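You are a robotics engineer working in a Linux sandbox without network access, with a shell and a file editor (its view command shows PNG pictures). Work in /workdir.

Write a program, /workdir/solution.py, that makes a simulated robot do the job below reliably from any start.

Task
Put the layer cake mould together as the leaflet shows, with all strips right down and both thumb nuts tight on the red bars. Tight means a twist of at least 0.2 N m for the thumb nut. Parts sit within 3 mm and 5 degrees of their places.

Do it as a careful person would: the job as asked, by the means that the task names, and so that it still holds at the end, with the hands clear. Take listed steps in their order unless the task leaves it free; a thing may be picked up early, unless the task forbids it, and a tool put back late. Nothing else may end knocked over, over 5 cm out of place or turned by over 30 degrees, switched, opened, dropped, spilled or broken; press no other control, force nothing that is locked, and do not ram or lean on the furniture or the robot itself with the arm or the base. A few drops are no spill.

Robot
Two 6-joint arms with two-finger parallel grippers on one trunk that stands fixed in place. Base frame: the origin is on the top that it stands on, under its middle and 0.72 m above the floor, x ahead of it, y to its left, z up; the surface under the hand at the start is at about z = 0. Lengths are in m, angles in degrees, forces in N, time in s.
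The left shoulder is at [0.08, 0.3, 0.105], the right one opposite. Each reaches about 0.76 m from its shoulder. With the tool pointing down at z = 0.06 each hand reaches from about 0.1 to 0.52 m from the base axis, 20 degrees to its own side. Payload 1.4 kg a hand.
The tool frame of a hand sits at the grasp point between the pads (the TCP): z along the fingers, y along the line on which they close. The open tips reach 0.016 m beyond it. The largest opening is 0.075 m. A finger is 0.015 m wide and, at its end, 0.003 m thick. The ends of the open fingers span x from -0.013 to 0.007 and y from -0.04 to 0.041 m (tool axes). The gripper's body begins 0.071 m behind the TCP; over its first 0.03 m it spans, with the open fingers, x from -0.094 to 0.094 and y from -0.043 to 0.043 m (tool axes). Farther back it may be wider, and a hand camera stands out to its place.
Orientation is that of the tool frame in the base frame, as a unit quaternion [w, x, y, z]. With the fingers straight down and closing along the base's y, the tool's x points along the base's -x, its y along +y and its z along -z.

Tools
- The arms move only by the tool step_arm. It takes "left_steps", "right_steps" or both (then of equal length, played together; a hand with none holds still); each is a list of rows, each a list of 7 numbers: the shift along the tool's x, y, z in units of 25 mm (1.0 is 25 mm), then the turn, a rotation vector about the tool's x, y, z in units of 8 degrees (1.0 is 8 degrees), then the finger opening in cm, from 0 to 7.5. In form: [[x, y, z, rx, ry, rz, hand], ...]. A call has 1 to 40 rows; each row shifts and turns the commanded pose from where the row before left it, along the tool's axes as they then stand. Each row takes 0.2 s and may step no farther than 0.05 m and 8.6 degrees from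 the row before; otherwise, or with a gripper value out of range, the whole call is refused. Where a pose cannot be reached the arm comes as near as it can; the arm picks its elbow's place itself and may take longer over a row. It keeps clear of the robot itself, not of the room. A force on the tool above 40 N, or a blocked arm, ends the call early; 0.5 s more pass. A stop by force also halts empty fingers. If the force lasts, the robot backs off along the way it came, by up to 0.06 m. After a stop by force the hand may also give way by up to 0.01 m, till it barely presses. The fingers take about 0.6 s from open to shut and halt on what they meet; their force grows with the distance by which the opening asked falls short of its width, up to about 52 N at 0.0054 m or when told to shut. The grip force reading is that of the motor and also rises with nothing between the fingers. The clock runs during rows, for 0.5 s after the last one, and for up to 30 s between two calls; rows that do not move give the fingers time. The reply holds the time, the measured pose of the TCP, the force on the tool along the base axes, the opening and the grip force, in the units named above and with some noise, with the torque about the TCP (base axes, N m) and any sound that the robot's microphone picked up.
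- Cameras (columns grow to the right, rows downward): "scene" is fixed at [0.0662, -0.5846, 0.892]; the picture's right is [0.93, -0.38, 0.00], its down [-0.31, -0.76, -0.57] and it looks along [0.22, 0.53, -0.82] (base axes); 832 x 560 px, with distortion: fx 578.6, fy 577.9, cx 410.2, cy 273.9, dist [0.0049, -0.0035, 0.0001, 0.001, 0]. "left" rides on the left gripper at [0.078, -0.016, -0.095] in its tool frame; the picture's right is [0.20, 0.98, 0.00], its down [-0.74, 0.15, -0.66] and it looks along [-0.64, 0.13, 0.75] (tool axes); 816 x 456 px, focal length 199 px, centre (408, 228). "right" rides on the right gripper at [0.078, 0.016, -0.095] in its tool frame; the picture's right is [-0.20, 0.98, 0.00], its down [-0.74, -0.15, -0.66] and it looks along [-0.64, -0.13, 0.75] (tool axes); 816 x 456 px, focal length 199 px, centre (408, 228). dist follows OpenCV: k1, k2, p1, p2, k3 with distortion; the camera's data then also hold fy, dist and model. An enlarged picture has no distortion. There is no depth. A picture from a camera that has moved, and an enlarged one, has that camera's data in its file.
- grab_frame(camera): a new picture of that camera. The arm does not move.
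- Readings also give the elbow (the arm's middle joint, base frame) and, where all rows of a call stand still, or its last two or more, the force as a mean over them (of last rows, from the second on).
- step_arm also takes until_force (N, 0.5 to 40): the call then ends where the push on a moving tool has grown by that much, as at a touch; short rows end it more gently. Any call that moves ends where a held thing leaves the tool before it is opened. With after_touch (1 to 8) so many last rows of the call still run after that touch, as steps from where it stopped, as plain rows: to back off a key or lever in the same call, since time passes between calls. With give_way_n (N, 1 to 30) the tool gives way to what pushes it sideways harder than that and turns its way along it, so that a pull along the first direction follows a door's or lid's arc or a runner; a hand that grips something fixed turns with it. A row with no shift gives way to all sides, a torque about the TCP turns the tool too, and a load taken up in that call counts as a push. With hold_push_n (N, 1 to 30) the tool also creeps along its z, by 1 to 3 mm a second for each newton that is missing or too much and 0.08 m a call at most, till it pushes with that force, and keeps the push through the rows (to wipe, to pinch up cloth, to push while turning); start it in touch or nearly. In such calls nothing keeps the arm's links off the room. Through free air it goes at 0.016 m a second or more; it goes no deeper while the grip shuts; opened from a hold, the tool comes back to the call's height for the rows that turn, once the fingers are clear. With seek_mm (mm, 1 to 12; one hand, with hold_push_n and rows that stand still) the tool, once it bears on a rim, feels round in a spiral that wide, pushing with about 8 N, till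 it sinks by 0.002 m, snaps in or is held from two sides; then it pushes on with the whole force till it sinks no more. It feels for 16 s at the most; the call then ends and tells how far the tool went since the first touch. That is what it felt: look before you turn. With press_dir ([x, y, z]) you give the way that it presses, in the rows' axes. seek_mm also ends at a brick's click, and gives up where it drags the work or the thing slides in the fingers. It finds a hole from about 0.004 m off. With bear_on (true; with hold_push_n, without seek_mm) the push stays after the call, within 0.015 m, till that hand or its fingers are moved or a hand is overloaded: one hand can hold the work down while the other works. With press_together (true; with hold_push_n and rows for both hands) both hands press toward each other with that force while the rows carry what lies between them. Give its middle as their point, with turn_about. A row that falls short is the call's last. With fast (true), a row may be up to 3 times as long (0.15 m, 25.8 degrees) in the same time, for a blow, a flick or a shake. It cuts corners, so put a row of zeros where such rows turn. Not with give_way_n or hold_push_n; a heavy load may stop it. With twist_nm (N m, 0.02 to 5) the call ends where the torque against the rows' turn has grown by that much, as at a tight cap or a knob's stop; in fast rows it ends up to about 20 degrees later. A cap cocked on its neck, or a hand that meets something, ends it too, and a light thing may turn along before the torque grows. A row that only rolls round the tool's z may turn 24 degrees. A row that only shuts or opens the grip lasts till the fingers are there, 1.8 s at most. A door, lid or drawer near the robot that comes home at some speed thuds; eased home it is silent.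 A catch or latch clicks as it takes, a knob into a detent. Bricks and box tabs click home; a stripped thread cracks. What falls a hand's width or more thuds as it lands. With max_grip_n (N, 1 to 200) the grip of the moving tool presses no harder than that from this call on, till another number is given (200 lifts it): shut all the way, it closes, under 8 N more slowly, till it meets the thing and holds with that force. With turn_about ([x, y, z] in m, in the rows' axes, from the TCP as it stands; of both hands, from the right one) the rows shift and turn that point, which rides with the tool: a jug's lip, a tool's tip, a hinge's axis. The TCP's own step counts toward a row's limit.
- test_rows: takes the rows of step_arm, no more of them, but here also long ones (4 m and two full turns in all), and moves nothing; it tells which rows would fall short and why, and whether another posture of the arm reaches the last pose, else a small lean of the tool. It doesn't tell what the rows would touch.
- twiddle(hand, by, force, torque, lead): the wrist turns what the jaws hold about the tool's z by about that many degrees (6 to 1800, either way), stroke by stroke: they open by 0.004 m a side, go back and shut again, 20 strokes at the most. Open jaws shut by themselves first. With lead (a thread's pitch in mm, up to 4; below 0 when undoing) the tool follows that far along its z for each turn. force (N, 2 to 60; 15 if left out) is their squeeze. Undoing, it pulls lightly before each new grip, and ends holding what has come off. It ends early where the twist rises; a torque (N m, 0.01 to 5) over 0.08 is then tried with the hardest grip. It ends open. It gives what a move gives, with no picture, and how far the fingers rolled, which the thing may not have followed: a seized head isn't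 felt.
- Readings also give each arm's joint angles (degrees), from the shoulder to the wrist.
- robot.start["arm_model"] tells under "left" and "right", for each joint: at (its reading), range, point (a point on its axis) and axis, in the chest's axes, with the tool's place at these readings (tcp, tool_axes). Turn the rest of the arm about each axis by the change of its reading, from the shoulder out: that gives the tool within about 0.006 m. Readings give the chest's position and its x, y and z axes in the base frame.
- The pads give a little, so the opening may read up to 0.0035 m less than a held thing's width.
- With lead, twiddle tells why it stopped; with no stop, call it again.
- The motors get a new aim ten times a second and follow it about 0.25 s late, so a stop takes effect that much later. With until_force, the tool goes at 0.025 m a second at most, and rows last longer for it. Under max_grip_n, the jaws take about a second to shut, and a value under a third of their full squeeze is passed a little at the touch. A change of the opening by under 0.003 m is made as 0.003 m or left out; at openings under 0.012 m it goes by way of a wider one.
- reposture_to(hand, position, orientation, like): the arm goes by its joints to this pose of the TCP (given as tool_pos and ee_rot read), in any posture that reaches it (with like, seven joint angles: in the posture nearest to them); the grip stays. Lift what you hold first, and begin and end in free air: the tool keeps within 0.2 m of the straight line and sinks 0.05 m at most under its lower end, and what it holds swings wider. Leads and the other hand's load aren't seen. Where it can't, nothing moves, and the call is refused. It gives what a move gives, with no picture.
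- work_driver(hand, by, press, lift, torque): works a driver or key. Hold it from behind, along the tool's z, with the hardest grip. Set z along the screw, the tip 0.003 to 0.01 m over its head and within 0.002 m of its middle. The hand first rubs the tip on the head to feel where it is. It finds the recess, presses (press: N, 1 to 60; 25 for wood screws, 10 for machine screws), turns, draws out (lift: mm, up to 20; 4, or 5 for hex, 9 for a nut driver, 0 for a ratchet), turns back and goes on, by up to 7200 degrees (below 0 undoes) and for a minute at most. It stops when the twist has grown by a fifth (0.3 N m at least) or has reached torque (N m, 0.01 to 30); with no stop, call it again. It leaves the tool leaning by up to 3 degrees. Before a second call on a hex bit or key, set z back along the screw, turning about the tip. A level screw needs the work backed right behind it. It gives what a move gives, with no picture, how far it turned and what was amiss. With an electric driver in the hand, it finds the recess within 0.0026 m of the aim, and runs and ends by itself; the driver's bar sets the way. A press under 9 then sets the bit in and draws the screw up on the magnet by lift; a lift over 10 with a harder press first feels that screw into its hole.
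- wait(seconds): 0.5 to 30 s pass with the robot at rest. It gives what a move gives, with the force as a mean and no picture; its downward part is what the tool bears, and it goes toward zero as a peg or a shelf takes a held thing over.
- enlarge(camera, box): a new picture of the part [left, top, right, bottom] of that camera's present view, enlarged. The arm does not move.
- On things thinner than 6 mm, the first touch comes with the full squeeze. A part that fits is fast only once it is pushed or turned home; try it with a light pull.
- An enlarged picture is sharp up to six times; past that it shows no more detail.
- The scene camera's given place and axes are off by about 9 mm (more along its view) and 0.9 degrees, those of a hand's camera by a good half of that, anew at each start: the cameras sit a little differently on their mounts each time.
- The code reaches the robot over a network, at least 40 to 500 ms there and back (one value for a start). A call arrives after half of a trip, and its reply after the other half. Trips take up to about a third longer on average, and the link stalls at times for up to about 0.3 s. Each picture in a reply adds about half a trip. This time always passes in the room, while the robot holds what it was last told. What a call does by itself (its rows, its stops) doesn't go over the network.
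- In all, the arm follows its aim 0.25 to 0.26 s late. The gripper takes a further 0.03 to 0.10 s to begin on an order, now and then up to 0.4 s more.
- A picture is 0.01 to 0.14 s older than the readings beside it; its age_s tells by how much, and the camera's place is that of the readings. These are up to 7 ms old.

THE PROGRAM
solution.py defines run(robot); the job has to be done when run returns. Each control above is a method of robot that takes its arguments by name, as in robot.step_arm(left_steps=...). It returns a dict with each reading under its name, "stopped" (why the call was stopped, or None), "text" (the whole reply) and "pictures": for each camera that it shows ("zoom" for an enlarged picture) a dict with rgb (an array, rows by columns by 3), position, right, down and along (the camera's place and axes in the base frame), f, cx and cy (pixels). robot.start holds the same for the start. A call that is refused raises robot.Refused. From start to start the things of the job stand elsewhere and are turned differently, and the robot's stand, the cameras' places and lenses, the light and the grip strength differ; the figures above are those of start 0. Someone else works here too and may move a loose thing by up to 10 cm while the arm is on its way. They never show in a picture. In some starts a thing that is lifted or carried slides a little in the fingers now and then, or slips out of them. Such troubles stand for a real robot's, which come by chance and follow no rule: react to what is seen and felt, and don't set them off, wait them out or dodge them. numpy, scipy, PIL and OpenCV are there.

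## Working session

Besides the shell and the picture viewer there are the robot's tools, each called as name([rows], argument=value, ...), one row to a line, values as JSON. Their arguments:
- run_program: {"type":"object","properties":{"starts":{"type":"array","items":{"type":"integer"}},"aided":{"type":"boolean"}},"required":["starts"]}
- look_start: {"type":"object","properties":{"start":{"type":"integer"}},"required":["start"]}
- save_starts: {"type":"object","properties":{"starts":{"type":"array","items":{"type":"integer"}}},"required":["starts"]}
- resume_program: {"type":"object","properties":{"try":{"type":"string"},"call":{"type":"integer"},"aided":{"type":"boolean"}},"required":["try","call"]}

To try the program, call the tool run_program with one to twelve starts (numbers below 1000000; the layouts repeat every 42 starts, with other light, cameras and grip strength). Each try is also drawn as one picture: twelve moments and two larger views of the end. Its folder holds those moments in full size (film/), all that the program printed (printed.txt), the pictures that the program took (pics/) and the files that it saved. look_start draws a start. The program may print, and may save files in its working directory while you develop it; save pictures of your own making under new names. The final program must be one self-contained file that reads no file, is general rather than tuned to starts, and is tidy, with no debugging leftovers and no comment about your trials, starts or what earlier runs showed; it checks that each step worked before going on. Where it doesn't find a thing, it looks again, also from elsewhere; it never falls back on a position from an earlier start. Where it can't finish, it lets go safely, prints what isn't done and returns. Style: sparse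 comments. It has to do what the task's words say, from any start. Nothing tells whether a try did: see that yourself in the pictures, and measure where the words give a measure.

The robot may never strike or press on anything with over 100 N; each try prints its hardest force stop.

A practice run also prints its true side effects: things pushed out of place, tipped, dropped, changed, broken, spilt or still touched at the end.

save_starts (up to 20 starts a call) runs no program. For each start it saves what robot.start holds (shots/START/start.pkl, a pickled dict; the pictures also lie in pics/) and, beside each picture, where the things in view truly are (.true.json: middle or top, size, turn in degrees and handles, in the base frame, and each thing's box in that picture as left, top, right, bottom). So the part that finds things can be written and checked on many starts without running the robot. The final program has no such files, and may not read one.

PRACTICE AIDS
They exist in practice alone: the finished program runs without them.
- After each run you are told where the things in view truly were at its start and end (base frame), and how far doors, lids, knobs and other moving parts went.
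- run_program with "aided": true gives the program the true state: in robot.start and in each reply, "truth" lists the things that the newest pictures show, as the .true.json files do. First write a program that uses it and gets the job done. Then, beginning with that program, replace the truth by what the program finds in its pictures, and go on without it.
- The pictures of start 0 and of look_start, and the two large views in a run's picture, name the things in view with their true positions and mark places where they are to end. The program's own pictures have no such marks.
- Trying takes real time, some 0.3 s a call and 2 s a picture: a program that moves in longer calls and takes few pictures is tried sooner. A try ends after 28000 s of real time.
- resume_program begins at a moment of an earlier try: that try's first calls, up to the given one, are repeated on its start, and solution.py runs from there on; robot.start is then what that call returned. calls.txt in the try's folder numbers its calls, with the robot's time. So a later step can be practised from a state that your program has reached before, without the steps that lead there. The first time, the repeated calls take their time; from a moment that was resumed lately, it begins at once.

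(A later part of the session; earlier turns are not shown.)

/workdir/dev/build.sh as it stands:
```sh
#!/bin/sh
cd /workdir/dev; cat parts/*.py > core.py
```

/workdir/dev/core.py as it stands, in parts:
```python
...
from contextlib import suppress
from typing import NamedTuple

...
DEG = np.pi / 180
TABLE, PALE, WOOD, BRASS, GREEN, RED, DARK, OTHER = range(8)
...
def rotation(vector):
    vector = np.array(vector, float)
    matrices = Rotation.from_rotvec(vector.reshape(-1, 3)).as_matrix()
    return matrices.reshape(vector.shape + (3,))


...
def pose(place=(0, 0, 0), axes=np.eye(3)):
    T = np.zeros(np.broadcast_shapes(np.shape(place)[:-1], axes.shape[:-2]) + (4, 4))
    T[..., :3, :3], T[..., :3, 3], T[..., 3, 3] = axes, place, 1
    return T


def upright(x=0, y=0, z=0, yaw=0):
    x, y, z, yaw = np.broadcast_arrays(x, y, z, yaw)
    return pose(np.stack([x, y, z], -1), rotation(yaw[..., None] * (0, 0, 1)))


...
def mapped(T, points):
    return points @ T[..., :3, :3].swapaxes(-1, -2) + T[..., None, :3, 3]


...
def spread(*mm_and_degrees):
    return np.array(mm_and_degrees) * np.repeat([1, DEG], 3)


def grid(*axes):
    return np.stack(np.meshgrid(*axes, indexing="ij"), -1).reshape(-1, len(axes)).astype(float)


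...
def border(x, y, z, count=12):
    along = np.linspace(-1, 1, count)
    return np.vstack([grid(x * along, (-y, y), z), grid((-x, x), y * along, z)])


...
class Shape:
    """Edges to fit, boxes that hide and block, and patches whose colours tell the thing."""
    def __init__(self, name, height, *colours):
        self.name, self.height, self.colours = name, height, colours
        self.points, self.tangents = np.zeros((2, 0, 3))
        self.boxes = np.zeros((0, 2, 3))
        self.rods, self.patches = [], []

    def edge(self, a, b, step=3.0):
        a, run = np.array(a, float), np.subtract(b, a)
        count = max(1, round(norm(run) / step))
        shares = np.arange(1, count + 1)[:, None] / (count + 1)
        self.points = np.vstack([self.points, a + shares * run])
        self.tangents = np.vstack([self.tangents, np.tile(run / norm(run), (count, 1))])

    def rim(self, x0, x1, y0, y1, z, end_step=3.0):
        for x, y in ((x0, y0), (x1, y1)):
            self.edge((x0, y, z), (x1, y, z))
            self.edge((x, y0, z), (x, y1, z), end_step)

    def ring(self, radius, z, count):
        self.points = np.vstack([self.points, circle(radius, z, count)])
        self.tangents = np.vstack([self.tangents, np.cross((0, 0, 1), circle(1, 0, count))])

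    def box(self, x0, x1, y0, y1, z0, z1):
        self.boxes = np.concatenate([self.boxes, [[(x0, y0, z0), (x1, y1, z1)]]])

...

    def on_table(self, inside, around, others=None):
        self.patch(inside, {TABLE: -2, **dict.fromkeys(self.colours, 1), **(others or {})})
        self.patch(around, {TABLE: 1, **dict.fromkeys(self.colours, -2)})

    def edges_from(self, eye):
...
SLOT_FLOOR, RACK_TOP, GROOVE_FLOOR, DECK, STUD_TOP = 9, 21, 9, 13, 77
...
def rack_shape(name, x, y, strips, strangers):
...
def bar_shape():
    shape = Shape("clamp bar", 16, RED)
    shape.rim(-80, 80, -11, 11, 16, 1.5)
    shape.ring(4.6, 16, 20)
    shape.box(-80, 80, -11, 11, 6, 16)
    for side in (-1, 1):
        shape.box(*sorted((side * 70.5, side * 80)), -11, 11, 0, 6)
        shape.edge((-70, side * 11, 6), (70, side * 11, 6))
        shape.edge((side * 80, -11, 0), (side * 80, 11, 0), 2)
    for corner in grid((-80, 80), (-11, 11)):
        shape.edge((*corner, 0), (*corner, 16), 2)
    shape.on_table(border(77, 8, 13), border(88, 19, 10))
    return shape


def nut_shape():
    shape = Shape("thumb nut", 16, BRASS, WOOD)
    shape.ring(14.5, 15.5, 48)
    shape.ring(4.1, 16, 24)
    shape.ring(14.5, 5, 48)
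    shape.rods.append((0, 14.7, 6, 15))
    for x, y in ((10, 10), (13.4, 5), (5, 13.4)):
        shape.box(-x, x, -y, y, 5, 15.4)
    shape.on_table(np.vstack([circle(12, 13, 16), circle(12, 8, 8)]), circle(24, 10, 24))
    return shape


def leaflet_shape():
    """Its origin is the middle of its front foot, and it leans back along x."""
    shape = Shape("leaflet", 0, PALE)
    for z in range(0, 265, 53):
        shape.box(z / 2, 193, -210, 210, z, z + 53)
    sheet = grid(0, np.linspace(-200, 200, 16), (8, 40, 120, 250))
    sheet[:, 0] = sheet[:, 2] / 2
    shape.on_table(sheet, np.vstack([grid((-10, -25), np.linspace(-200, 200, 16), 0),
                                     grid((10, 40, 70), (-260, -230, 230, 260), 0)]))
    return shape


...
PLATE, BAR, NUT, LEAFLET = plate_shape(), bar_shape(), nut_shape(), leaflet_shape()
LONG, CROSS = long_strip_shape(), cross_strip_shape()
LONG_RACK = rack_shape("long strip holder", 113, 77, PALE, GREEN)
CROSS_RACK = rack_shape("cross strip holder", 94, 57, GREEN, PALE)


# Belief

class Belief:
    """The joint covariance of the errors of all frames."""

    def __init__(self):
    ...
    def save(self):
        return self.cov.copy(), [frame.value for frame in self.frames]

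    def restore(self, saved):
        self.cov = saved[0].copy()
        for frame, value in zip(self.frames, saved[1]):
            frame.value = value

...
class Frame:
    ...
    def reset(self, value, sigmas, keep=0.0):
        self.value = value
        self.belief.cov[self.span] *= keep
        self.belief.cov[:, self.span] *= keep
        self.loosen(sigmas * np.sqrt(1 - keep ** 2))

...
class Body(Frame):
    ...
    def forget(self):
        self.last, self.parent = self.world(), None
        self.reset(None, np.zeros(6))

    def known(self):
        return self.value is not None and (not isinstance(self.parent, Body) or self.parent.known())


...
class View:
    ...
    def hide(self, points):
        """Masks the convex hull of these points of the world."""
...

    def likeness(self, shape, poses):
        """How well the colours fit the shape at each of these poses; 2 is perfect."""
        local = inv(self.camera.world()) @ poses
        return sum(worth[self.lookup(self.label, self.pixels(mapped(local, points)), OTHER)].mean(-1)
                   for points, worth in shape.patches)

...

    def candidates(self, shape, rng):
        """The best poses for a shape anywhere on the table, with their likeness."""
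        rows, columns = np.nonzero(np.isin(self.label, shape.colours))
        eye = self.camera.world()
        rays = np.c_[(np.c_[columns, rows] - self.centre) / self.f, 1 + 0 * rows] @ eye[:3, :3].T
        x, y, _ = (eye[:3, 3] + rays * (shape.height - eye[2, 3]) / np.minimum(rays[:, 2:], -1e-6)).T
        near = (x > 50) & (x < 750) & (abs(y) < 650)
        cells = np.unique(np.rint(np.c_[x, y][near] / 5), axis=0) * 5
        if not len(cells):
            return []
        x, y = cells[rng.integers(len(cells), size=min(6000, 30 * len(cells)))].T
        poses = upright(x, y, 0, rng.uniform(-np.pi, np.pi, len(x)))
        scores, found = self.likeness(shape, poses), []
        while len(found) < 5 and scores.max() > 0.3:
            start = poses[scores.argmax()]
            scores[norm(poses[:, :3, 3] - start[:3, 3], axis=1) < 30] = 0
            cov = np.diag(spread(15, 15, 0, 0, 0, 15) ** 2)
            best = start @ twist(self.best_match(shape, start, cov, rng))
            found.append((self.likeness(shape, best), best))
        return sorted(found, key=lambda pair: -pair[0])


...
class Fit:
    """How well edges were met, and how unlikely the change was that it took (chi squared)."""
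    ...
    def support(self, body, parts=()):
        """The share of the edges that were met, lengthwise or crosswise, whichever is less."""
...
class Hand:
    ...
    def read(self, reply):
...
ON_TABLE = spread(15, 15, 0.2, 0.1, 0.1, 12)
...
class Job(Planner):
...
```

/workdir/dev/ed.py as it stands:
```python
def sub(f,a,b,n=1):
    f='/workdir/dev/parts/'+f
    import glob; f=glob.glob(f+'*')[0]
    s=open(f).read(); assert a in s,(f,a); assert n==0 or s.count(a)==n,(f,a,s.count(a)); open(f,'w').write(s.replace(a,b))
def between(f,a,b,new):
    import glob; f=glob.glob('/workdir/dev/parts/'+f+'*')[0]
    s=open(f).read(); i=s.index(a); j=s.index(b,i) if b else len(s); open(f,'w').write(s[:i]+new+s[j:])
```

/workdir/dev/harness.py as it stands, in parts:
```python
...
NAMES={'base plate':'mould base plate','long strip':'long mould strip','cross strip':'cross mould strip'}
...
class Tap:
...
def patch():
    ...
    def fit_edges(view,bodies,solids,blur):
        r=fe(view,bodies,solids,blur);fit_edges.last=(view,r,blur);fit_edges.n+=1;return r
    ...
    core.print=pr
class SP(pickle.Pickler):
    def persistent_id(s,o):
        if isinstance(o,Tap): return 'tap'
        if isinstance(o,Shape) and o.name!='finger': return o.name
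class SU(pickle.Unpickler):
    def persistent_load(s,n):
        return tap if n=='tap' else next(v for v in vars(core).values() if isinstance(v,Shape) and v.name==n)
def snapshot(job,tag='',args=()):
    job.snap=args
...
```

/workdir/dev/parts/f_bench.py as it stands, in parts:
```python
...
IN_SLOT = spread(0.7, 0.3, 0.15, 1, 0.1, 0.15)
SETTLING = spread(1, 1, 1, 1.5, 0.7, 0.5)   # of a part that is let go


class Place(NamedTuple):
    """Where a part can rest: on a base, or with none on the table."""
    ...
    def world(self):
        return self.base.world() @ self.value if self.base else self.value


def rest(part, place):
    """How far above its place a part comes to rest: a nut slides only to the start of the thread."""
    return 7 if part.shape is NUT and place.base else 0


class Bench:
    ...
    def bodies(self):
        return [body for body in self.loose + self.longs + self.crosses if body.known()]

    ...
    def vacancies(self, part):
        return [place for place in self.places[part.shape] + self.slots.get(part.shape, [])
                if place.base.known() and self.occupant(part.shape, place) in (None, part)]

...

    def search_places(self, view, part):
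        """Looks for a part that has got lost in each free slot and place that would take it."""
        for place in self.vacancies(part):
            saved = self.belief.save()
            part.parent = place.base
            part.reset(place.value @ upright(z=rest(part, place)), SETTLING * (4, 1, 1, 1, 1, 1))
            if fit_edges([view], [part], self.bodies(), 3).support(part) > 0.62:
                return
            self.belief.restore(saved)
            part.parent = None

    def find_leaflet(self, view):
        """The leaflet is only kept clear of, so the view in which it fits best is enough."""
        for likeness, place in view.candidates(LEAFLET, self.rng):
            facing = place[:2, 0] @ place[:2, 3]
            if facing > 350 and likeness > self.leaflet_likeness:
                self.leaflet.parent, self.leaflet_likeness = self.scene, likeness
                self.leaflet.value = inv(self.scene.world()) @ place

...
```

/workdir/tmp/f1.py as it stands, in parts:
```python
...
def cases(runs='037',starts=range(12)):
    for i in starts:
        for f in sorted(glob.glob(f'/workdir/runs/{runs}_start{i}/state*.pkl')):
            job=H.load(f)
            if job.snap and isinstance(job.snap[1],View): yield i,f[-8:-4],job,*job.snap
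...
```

View /workdir/tmp/m.jpg

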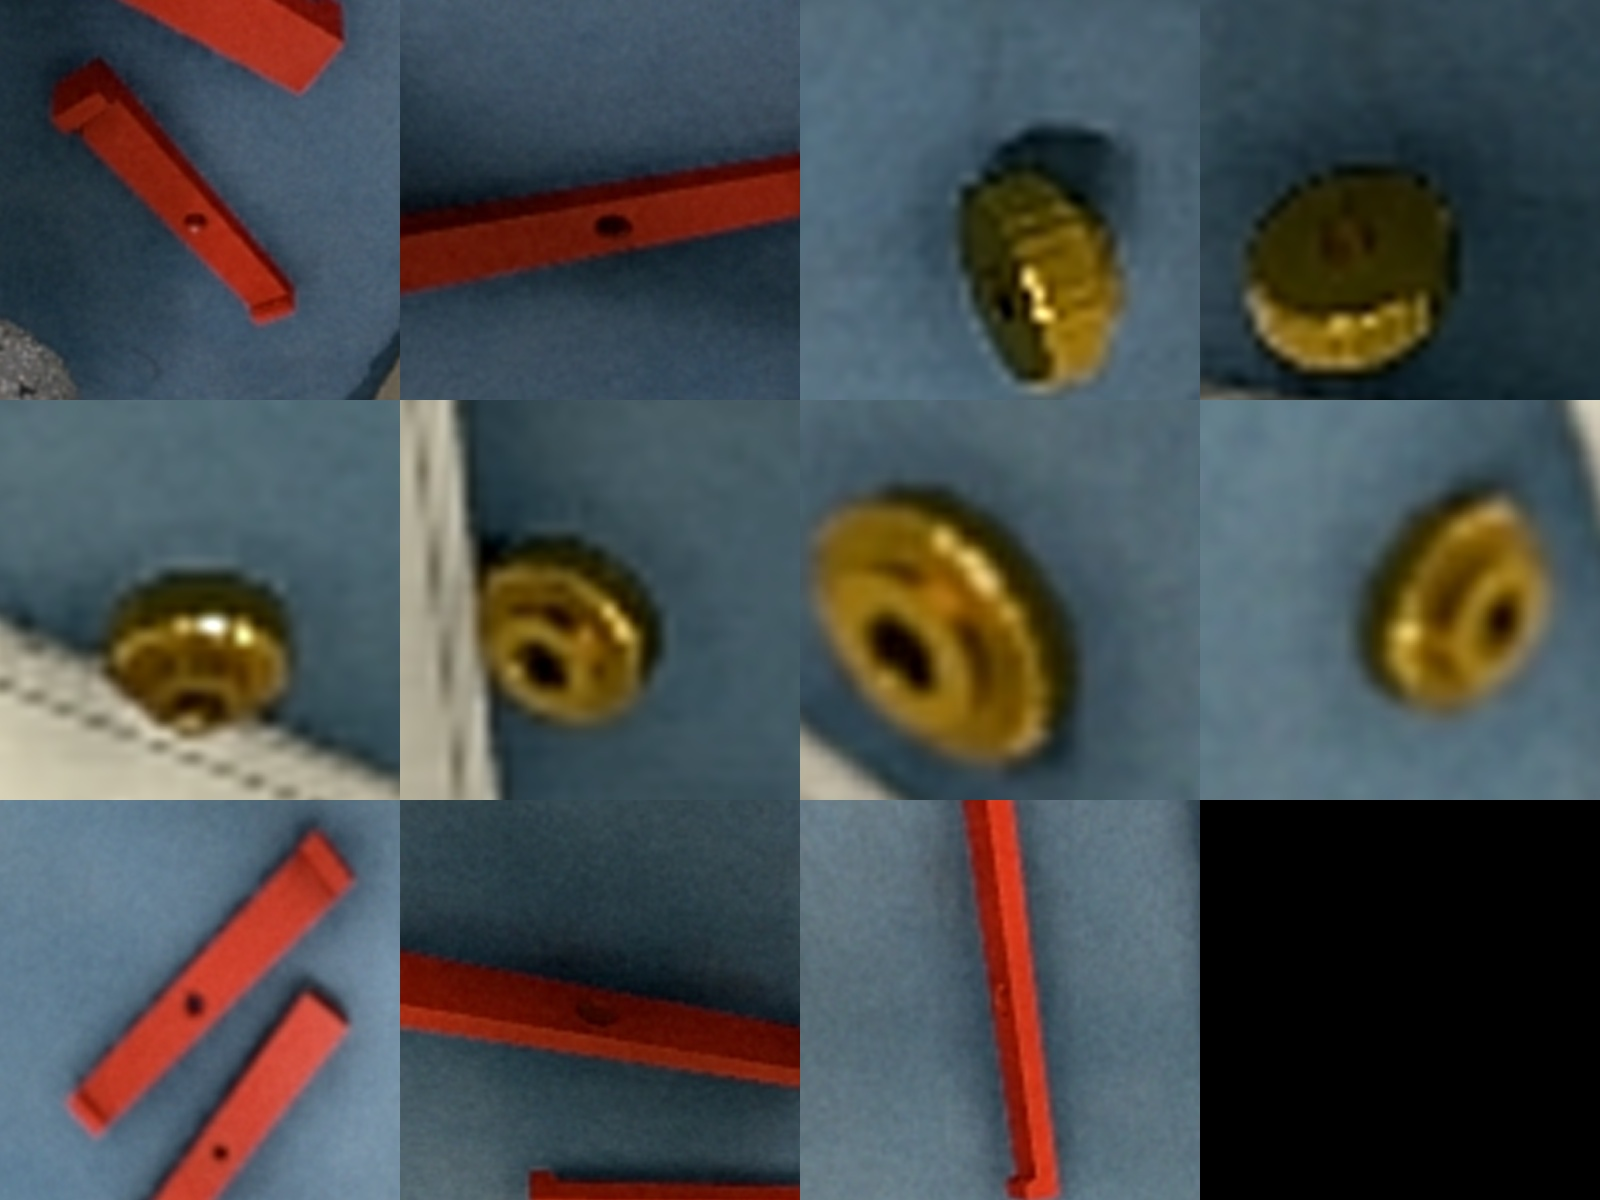

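```bash
cd /workdir/dev; cat > /tmp/e.py <<'EOF'
from ed import *
sub('b','''        self.rods, self.patches = [], []
''','''        self.rods, self.patches = [], []
        self.proper, self.side = self, np.eye(4)
''')
sub('b','''    def on_table(self, inside, around, others=None):
        self.patch(inside, {TABLE: -2, **dict.fromkeys(self.colours, 1), **(others or {})})
        self.patch(around, {TABLE: 1, **dict.fromkeys(self.colours, -2)})
''','''    def on_table(self, inside, around, others=None, ground=(TABLE,)):
        self.patch(inside, {**dict.fromkeys(ground, -2), **dict.fromkeys(self.colours, 1), **(others or {})})
        self.patch(around, {**dict.fromkeys(ground, 1), **dict.fromkeys(self.colours, -2)})

    def rolled(self, degrees, middle, x, y, height):
        """The shape as it lies when it has fallen over, with its height middle over the origin."""
        shape = Shape(self.name, height, *self.colours)
        side = pose((0, 0, height / 2), rotation((degrees * DEG, 0, 0))) @ upright(z=-middle)
        shape.points, shape.tangents = mapped(side, self.points), self.tangents @ side[:3, :3].T
        shape.boxes, shape.proper, shape.side = np.sort(mapped(side, self.boxes), axis=1), self, side
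        shape.on_table(np.vstack([border(x - 3, y - 3, height - 2), border(x / 2, y / 3, height - 2)]),
                       border(x + 8, y + 8, 0.6 * height, 16), ground=(TABLE, WOOD, BRASS))
        return shape
''')
sub('b','''    shape.ring(4.6, 16, 20)
''','''    for z in (6, 16):
        shape.ring(4.6, z, 20)
''')
sub('b','''        shape.box(*sorted((side * 70.5, side * 80)), -11, 11, 0, 6)
        shape.edge((-70, side * 11, 6), (70, side * 11, 6))
        shape.edge((side * 80, -11, 0), (side * 80, 11, 0), 2)
''','''        foot = *sorted((side * 70.5, side * 80)), -11, 11, 0
        shape.box(*foot, 6)
        shape.rim(*foot, 2)
        shape.edge((-70, side * 11, 6), (70, side * 11, 6))
''')
sub('b','''def leaflet_shape():''','''def fallen_nut_shapes():
    shape = nut_shape()
    shape.ring(9, 0, 32)
    shape.ring(4.1, 0, 24)
    shape.box(-6.3, 6.3, -6.3, 6.3, 0.3, 5)
    return shape


def leaflet_shape():''')
between('b','def fallen_nut_shapes','def leaflet_shape','')
sub('b','''    shape.ring(14.5, 5, 48)
''','''    shape.ring(14.5, 5, 48)
    shape.ring(8.8, 0, 24)
    shape.ring(4.1, 0, 24)
''')
sub('b','''    for x, y in ((10, 10), (13.4, 5), (5, 13.4)):
        shape.box(-x, x, -y, y, 5, 15.4)
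''','''    for x, y in ((10, 10), (13.4, 5), (5, 13.4)):
        shape.box(-x, x, -y, y, 5, 15.4)
    shape.box(-6, 6, -6, 6, 0, 5)
''')
sub('b','''CROSS_RACK = rack_shape("cross strip holder", 94, 57, GREEN, PALE)
''','''CROSS_RACK = rack_shape("cross strip holder", 94, 57, GREEN, PALE)
FLAT_LONG, FLAT_CROSS = LONG.rolled(90, 22, 102, 22, 5), CROSS.rolled(90, 20, 83, 20, 5)
TIPPED_BAR, UPTURNED_BAR = BAR.rolled(90, 11, 80, 5, 22), BAR.rolled(180, 8, 80, 11, 16)
TIPPED_NUT, UPTURNED_NUT = NUT.rolled(90, 8, 12, 8, 30), NUT.rolled(180, 8, 12, 12, 16)
# How a part may lie when it has fallen, and on what level.
FALLS = {LONG: ((FLAT_LONG, 0), (FLAT_LONG, RACK_TOP)), CROSS: ((FLAT_CROSS, 0), (FLAT_CROSS, RACK_TOP)),
         BAR: ((BAR, 0), (TIPPED_BAR, 0), (UPTURNED_BAR, 0)), NUT: ((NUT, 0), (TIPPED_NUT, 0), (UPTURNED_NUT, 0))}
''')
sub('c','''        self.last, self.parent = self.world(), None
''','''        self.last, self.parent, self.shape = self.world(), None, self.shape.proper
''')
sub('d','''    def likeness(self''','''    def without(self, bodies):
        """A copy in which these bodies are masked."""
        view = copy(self)
        view.hidden, view.label = self.hidden.copy(), self.label.copy()
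        for body in bodies:
            corners = np.vstack([grid(*box.T) for box in body.shape.boxes])
            view.hide(mapped(body.world(), corners))
        return view

    def likeness(self''')
sub('a','from typing import','from copy import copy\nfrom typing import')
sub('d','''    def candidates(self, shape, rng):
        """The best poses for a shape anywhere on the table, with their likeness."""''','''    def candidates(self, shape, rng, level=0):
        """The best poses for a shape anywhere on this level, with their likeness."""''')
sub('d','rays * (shape.height - eye[2, 3])','rays * (level + shape.height - eye[2, 3])')
sub('d','poses = upright(x, y, 0, rng','poses = upright(x, y, level, rng')
between('f','    def search_places','    def find_leaflet','''    def guesses(self, view, part):
        """Shapes, bases, poses and sigmas to try for a part that has got lost."""
        for place in self.vacancies(part):
            yield part.shape, place.base, place.value @ upright(z=rest(part, place)), DROPPED
        view = view.without(body for body in self.bodies() if body.shape.proper in (part.shape, LEAFLET))
        for shape, level in FALLS[part.shape]:
            for likeness, place in view.candidates(shape, self.rng, level)[:2]:
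                for yaw in (0, np.pi)[:2 * (likeness > 0.8)]:
                    yield shape, None, place @ upright(yaw=yaw), PROPPED if shape.height == 5 else ON_TABLE

    def locate(self, views, part):
        """Looks for a part that has got lost: where it could stand, and lying on any side."""
        saved = self.belief.save()
        best = 0.55, part.shape, None, saved
        for part.shape, part.parent, value, sigmas in list(self.guesses(views[0], part)):
            part.reset(value, sigmas)
            fit = fit_edges(views, [part], self.bodies(), 4)
            worth = fit.support(part) - fit.surprise / 200
            self.note("guess", part, fit)
            if worth > best[0]:
                best = worth, part.shape, part.parent, self.belief.save()
            self.belief.restore(saved)
        _, part.shape, part.parent, saved = best
        self.belief.restore(saved)

''')
sub('f','''SETTLING = spread(1, 1, 1, 1.5, 0.7, 0.5)   # of a part that is let go
''','''SETTLING = spread(1, 1, 1, 1.5, 0.7, 0.5)   # of a part that is let go
DROPPED = spread(4, 2, 2.5, 4, 1.5, 0.7)    # of one that falls into a slot or a place
PROPPED = spread(8, 8, 2.5, 8, 1.5, 5)      # of a strip that falls over
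''')
EOF
PYTHONPATH=/workdir/dev python /tmp/e.py; ./build.sh
python - <<'EOF'
s=open('/workdir/dev/harness.py').read()
s=s.replace("""        if isinstance(o,Shape) and o.name!='finger': return o.name
""","""        if isinstance(o,Shape) and o.name!='finger': return sname(o)
""").replace("""        return tap if n=='tap' else next(v for v in vars(core).values() if isinstance(v,Shape) and v.name==n)
""","""        return tap if n=='tap' else getattr(core,n,None) or next(v for v in vars(core).values() if isinstance(v,Shape) and v.name==n and v.proper is v)
""").replace("class SP(","def sname(o): return next(k for k,v in vars(core).items() if v is o)\nclass SP(")
open('/workdir/dev/harness.py','w').write(s)
EOF
cd /workdir/tmp; cat > f2.py <<'EOF'
from f1 import *
rows=[]
def note(self,tag,part,fit):
    W=part.world()@part.shape.side
    c=mapped(W,np.array([[0,0,part.shape.proper.height/2]]))[0]
    rows.append((fit.support(part)-fit.surprise/200,H.sname(part.shape)+('@' if part.parent else ''),[round(Fit([o],0).support(part),2) for o in fit.outlines],fit.surprise,c,np.arccos(W[2,2])/DEG))
Job.note=note
ims=[]
for i,n,job,part,view in cases(starts=eval(sys.argv[1])):
    if len(sys.argv)>2 and part.shape.name[:3] not in sys.argv[2]: continue
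    if part.known():
        last=part.last;part.forget();part.last=last
    rows.clear();t0=time.time()
    job.locate([view,job.overview],part)
    rows.sort(key=lambda r:-r[0])
    ts=[t for t in job.truth if t['name']==H.NAMES.get(part.shape.name,part.shape.name)]
    c=rows[0][4] if rows else part.last[:3,3]
    t=min(ts,key=lambda t:norm(np.array(t['centre'])*1e3-c)) if ts else None
    print(i,n,part.shape.name,'OK' if part.known() else 'NO','%.0fs'%(time.time()-t0),t and (t['centre'],t['tilt']),'|',' | '.join('%.2f %s %s %.0f'%r[:4]+(' %s t%.0f'%r[4:] if k==0 else '') for k,r in enumerate(rows[:3])),flush=True)
EOF
(python f2.py 'range(6)' > a.txt &  python f2.py 'range(6,12)' > b.txt; wait); cat a.txt b.txt | grep -E "strip" | cut -c1-200
```

```text
0 0058 long strip OK 6s ([0.166, 0.329, 0.003], 90) | 0.82 FLAT_LONG [np.float64(0.79), np.float64(0.85)] 0 [164.9 330.6   2.4] t91 | 0.82 FLAT_LONG [np.float64(0.79), np.float64(0.85)] 0 | 0.55 FLAT_
0 0061 long strip OK 20s ([0.166, 0.329, 0.003], 90) | 0.77 FLAT_LONG [np.float64(0.76), np.float64(0.82)] 4 [163.8 329.9   2.7] t90 | 0.77 FLAT_LONG [np.float64(0.76), np.float64(0.83)] 5 | 0.47 FLAT
0 0080 cross strip OK 4s ([0.261, -0.321, 0.035], 4) | 0.83 FLAT_CROSS [np.float64(0.85)] 4 [ 265.8 -302.     1.7] t92 | 0.81 FLAT_CROSS [np.float64(0.25)] -112 | 0.64 CROSS@ [np.float64(0.66)] 5
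0 0083 cross strip OK 15s ([0.261, -0.321, 0.035], 4) | 0.71 CROSS@ [np.float64(0.73)] 3 [ 265.6 -315.    28.1] t2 | 0.18 CROSS@ [np.float64(0.19)] 1 | 0.16 CROSS@ [np.float64(0.16)] 1
1 0056 long strip OK 8s ([0.293, 0.133, 0.043], 0) | 0.62 LONG@ [np.float64(0.75), np.float64(0.51)] 3 [292.2 128.1  40.8] t9 | 0.52 FLAT_LONG [np.float64(0.71), np.float64(0.7)] 37 | 0.52 FLAT_LONG [
1 0059 long strip NO 11s ([0.293, 0.133, 0.043], 0) | 0.54 LONG@ [np.float64(0.83), np.float64(0.54)] 29 [292.4 128.1  42.8] t0 | 0.41 FLAT_LONG [np.float64(0.42)] 0 | 0.41 FLAT_LONG [np.float64(0.42)
1 0078 cross strip OK 4s ([0.249, -0.408, 0.024], 90) | 0.83 FLAT_CROSS [np.float64(0.82), np.float64(0.85)] 1 [ 236.6 -412.8   23.7] t91 | 0.83 FLAT_CROSS [np.float64(0.82), np.float64(0.85)] 1 | 0.4
1 0081 cross strip OK 5s ([0.249, -0.408, 0.024], 90) | 0.86 FLAT_CROSS [np.float64(0.87), np.float64(0.85)] 0 [ 236.4 -412.2   23.8] t92 | 0.86 FLAT_CROSS [np.float64(0.87), np.float64(0.85)] 0 | 0.3
2 0058 long strip OK 4s ([0.261, 0.35, 0.024], 90) | 0.74 FLAT_LONG [np.float64(0.79), np.float64(0.71)] 1 [249.7 361.6  23.8] t92 | 0.74 FLAT_LONG [np.float64(0.79), np.float64(0.71)] 1 | 0.35 FLAT_L
2 0061 long strip OK 9s ([0.261, 0.35, 0.024], 90) | 0.78 FLAT_LONG [np.float64(0.85), np.float64(0.73)] 1 [249.1 362.5  24. ] t92 | 0.78 FLAT_LONG [np.float64(0.85), np.float64(0.73)] 1 | 0.39 FLAT_L
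2 0080 cross strip OK 7s ([0.25, -0.237, 0.024], 90) | 0.85 FLAT_CROSS [np.float64(0.82), np.float64(0.85)] -2 [ 251.7 -225.9   23.5] t91 | 0.84 FLAT_CROSS [np.float64(0.82), np.float64(0.85)] -2 | 0.
2 0083 cross strip OK 3s ([0.25, -0.237, 0.024], 90) | 0.81 FLAT_CROSS [np.float64(0.84), np.float64(0.8)] 2 [ 251.4 -225.8   23.3] t91 | 0.81 FLAT_CROSS [np.float64(0.84), np.float64(0.8)] 2 | 0.46 F
3 0058 long strip OK 2s ([0.329, 0.353, 0.031], 0) | 0.75 LONG@ [np.float64(0.74), np.float64(0.77)] 0 [333.8 347.7  31.4] t1 | 0.35 LONG@ [np.float64(0.46)] 20 | 0.35 LONG@ [np.float64(0.38)] 6
3 0061 long strip OK 5s ([0.329, 0.353, 0.031], 0) | 0.79 LONG@ [np.float64(0.8), np.float64(0.77)] 1 [335.2 347.2  31.2] t2 | 0.34 FLAT_LONG [np.float64(0.36)] 3 | 0.26 FLAT_LONG [np.float64(0.24), n
3 0080 cross strip OK 4s ([0.24, -0.211, 0.024], 90) | 0.81 FLAT_CROSS [np.float64(0.79), np.float64(0.84)] 1 [ 240.8 -214.6   23.6] t90 | 0.81 FLAT_CROSS [np.float64(0.79), np.float64(0.84)] 1 | 0.38
3 0083 cross strip OK 9s ([0.24, -0.211, 0.024], 90) | 0.76 FLAT_CROSS [np.float64(0.69), np.float64(0.84)] 1 [ 241.2 -215.1   23.3] t92 | 0.76 FLAT_CROSS [np.float64(0.69), np.float64(0.84)] 1 | 0.37
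4 0058 long strip OK 8s ([0.362, 0.276, 0.031], 0) | 0.83 LONG@ [np.float64(0.81), np.float64(0.85)] 1 [362.7 282.8  30.8] t1 | 0.34 FLAT_LONG [np.float64(0.56), np.float64(0.49)] 36 | 0.34 FLAT_LONG 
4 0061 long strip OK 3s ([0.362, 0.276, 0.031], 0) | 0.83 LONG@ [np.float64(0.82), np.float64(0.84)] 0 [362.1 282.8  31.2] t1 | 0.17 LONG@ [np.float64(0.62), np.float64(0.12)] 40 | 0.16 LONG@ [np.floa
4 0080 cross strip OK 5s ([0.315, -0.334, 0.029], 0) | 0.76 CROSS@ [np.float64(0.78), np.float64(0.75)] 0 [ 322.7 -328.2   28.7] t0 | 0.33 FLAT_CROSS [np.float64(0.66), np.float64(0.03)] 2 | 0.33 FLAT
4 0083 cross strip OK 2s ([0.315, -0.334, 0.029], 0) | 0.79 CROSS@ [np.float64(0.83), np.float64(0.75)] 1 [ 322.2 -328.2   28.5] t2 | -0.01 CROSS@ [np.float64(0.0)] 2 | -0.01 CROSS@ [np.float64(0.01)]
5 0058 long strip NO 8s ([0.272, 0.373, 0.027], 78) | 0.43 FLAT_LONG [np.float64(0.87), np.float64(0.06)] 7 [273.1 372.1  27.3] t79 | 0.43 FLAT_LONG [np.float64(0.87), np.float64(0.06)] 7 | 0.28 LONG@
5 0061 long strip NO 5s ([0.272, 0.373, 0.027], 78) | 0.52 LONG@ [np.float64(0.53)] 1 [185.  115.4  30.8] t2 | 0.49 FLAT_LONG [np.float64(0.81), np.float64(0.23)] 6 | 0.48 FLAT_LONG [np.float64(0.81),
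5 0080 cross strip OK 2s ([0.228, -0.119, 0.029], 9) | 0.74 CROSS@ [np.float64(0.77), np.float64(0.75)] 4 [ 231.9 -118.8   28.2] t8 | 0.07 CROSS@ [np.float64(0.05), np.float64(0.09)] 0 | 0.06 CROSS@ [
5 0083 cross strip OK 2s ([0.228, -0.119, 0.029], 9) | 0.70 CROSS@ [np.float64(0.65), np.float64(0.77)] 3 [ 232.5 -118.8   28.1] t7 | 0.55 FLAT_CROSS [np.float64(0.55)] 0 | 0.12 CROSS@ [np.float64(0.1
6 0056 long strip OK 5s ([0.26, 0.18, 0.031], 0) | 0.84 LONG@ [np.float64(0.84), np.float64(0.83)] 0 [267.1 184.2  30.2] t0 | 0.53 FLAT_LONG [np.float64(0.3), np.float64(0.89)] 13 | 0.49 FLAT_LONG [np
6 0059 long strip OK 13s ([0.26, 0.18, 0.031], 0) | 0.77 LONG@ [np.float64(0.73), np.float64(0.83)] 1 [266.6 184.1  30.8] t1 | 0.73 FLAT_LONG [np.float64(0.79), np.float64(0.85)] 17 | 0.72 FLAT_LONG [
6 0087 cross strip OK 10s ([0.26, -0.371, 0.024], 90) | 0.70 FLAT_CROSS [np.float64(0.72), np.float64(0.7)] 0 [ 270.  -366.5   23. ] t91 | 0.69 FLAT_CROSS [np.float64(0.72), np.float64(0.67)] 0 | 0.44
6 0090 cross strip OK 18s ([0.26, -0.371, 0.024], 90) | 0.75 FLAT_CROSS [np.float64(0.81), np.float64(0.69)] 0 [ 269.2 -366.    24.3] t89 | 0.74 FLAT_CROSS [np.float64(0.81), np.float64(0.67)] 0 | 0.4
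7 0058 long strip OK 7s ([0.189, 0.087, 0.027], 77) | 0.81 FLAT_LONG [np.float64(0.84)] 5 [184.   68.6   2. ] t90 | 0.81 FLAT_LONG [np.float64(0.83)] 4 | 0.57 FLAT_LONG [np.float64(0.7), np.float64(0.
7 0061 long strip OK 5s ([0.189, 0.087, 0.027], 77) | 0.68 FLAT_LONG [np.float64(0.81), np.float64(0.59)] 4 [178.8  89.9  24.8] t79 | 0.32 FLAT_LONG [np.float64(0.5), np.float64(0.24)] 10 | 0.29 FLAT_
7 0080 cross strip OK 1s ([0.24, -0.434, 0.041], 0) | 0.61 CROSS@ [np.float64(0.79), np.float64(0.74)] 31 [ 228.7 -431.6   39.4] t1
7 0083 cross strip OK 7s ([0.24, -0.434, 0.041], 0) | 0.60 CROSS@ [np.float64(0.72), np.float64(0.75)] 27 [ 229.2 -432.    38.4] t1 | 0.04 CROSS@ [np.float64(0.05), np.float64(0.06)] 2 | 0.03 CROSS@ [
8 0056 long strip OK 5s ([0.259, 0.236, 0.031], 9) | 0.83 FLAT_LONG [np.float64(0.83), np.float64(0.87)] 4 [269.5 237.2  28. ] t82 | 0.83 FLAT_LONG [np.float64(0.83), np.float64(0.87)] 5 | 0.37 LONG@ 
8 0059 long strip OK 8s ([0.259, 0.236, 0.031], 9) | 0.82 FLAT_LONG [np.float64(0.81), np.float64(0.88)] 6 [270.8 237.6  27. ] t77 | 0.81 FLAT_LONG [np.float64(0.81), np.float64(0.88)] 6 | 0.63 LONG@ 
8 0078 cross strip OK 8s ([0.171, -0.355, 0.024], 90) | 0.84 FLAT_CROSS [np.float64(0.86), np.float64(0.83)] 0 [ 177.  -352.8   23.5] t91 | 0.84 FLAT_CROSS [np.float64(0.86), np.float64(0.83)] 0 | 0.3
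8 0081 cross strip OK 7s ([0.171, -0.355, 0.024], 90) | 0.82 FLAT_CROSS [np.float64(0.83), np.float64(0.82)] 1 [ 177.  -352.4   23.4] t93 | 0.82 FLAT_CROSS [np.float64(0.83), np.float64(0.82)] 1 | 0.3
9 0058 long strip NO 9s ([0.277, 0.243, 0.031], 0) | 0.37 LONG@ [np.float64(0.39), np.float64(0.52)] 17 [385.4 -55.2  27.8] t13 | 0.33 FLAT_LONG [np.float64(0.44), np.float64(0.57)] 34 | 0.33 FLAT_LON
9 0061 long strip OK 6s ([0.42, 0.324, 0.003], 90) | 0.87 FLAT_LONG [np.float64(0.87), np.float64(0.86)] 0 [404.5 337.8   1.7] t93 | 0.87 FLAT_LONG [np.float64(0.87), np.float64(0.86)] 0 | 0.54 FLAT_L
9 0080 cross strip OK 5s ([0.211, -0.312, 0.024], 90) | 0.80 FLAT_CROSS [np.float64(0.81), np.float64(0.81)] 1 [ 218.8 -306.9   23. ] t93 | 0.80 FLAT_CROSS [np.float64(0.81), np.float64(0.81)] 1 | 0.4
9 0083 cross strip OK 6s ([0.211, -0.312, 0.024], 90) | 0.83 FLAT_CROSS [np.float64(0.87), np.float64(0.8)] 0 [ 218.4 -307.7   22.9] t89 | 0.83 FLAT_CROSS [np.float64(0.87), np.float64(0.8)] 1 | 0.46 
10 0059 long strip OK 5s ([0.309, 0.451, 0.024], 90) | 0.85 FLAT_LONG [np.float64(0.86), np.float64(0.88)] 3 [308.5 447.8  23. ] t90 | 0.85 FLAT_LONG [np.float64(0.86), np.float64(0.88)] 3 | 0.37 FLAT
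10 0062 long strip OK 7s ([0.309, 0.451, 0.024], 90) | 0.82 FLAT_LONG [np.float64(0.78), np.float64(0.86)] 1 [307.2 447.8  22.5] t91 | 0.82 FLAT_LONG [np.float64(0.78), np.float64(0.86)] 1 | 0.39 FLAT
10 0081 cross strip OK 3s ([0.17, -0.096, 0.024], 90) | 0.82 FLAT_CROSS [np.float64(0.82)] 1 [163.2 -96.5  24.4] t90 | 0.82 FLAT_CROSS [np.float64(0.82)] 1 | 0.45 FLAT_CROSS [np.float64(0.46)] 1
10 0084 cross strip OK 4s ([0.17, -0.096, 0.024], 90) | 0.78 FLAT_CROSS [np.float64(0.79)] 1 [160.3 -95.9  22. ] t93 | 0.78 FLAT_CROSS [np.float64(0.79)] 1 | 0.43 CROSS@ [np.float64(0.45)] 4
11 0058 long strip OK 20s ([0.218, 0.43, 0.027], 77) | 0.71 FLAT_LONG [np.float64(0.8), np.float64(0.67)] 6 [214.2 430.9  26.7] t76 | 0.70 FLAT_LONG [np.float64(0.8), np.float64(0.67)] 6 | 0.52 LONG@ 
11 0061 long strip OK 12s ([0.218, 0.43, 0.027], 77) | 0.68 FLAT_LONG [np.float64(0.8), np.float64(0.66)] 9 [215.5 429.8  27.6] t76 | 0.34 FLAT_LONG [np.float64(0.31), np.float64(0.42)] 5 | 0.26 LONG@
11 0080 cross strip OK 2s ([0.174, -0.101, 0.029], 0) | 0.68 CROSS@ [np.float64(0.62), np.float64(0.74)] 0 [ 172.7 -101.3   28.7] t0 | 0.09 CROSS@ [np.float64(0.05), np.float64(0.12)] 0 | 0.06 CROSS@ 
11 0083 cross strip OK 20s ([0.174, -0.101, 0.029], 0) | 0.75 CROSS@ [np.float64(0.75), np.float64(0.75)] 0 [ 172.4 -101.5   28.9] t1 | 0.30 FLAT_CROSS [np.float64(0.29), np.float64(0.24)] -6 | 0.29 F/workdir/tmp/f2.py:6: RuntimeWarning: invalid value encountered in arccos
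  rows.append((fit.support(part)-fit.surprise/200,H.sname(part.shape)+('@' if part.parent else ''),[round(Fit([o],0).support(part),2) for o in fit.outlines],fit.surprise,c,np.arccos(W[2,2])/DEG))
/workdir/tmp/f2.py:6: RuntimeWarning: invalid value encountered in arccos
  rows.append((fit.support(part)-fit.surprise/200,H.sname(part.shape)+('@' if part.parent else ''),[round(Fit([o],0).support(part),2) for o in fit.outlines],fit.surprise,c,np.arccos(W[2,2])/DEG))
```

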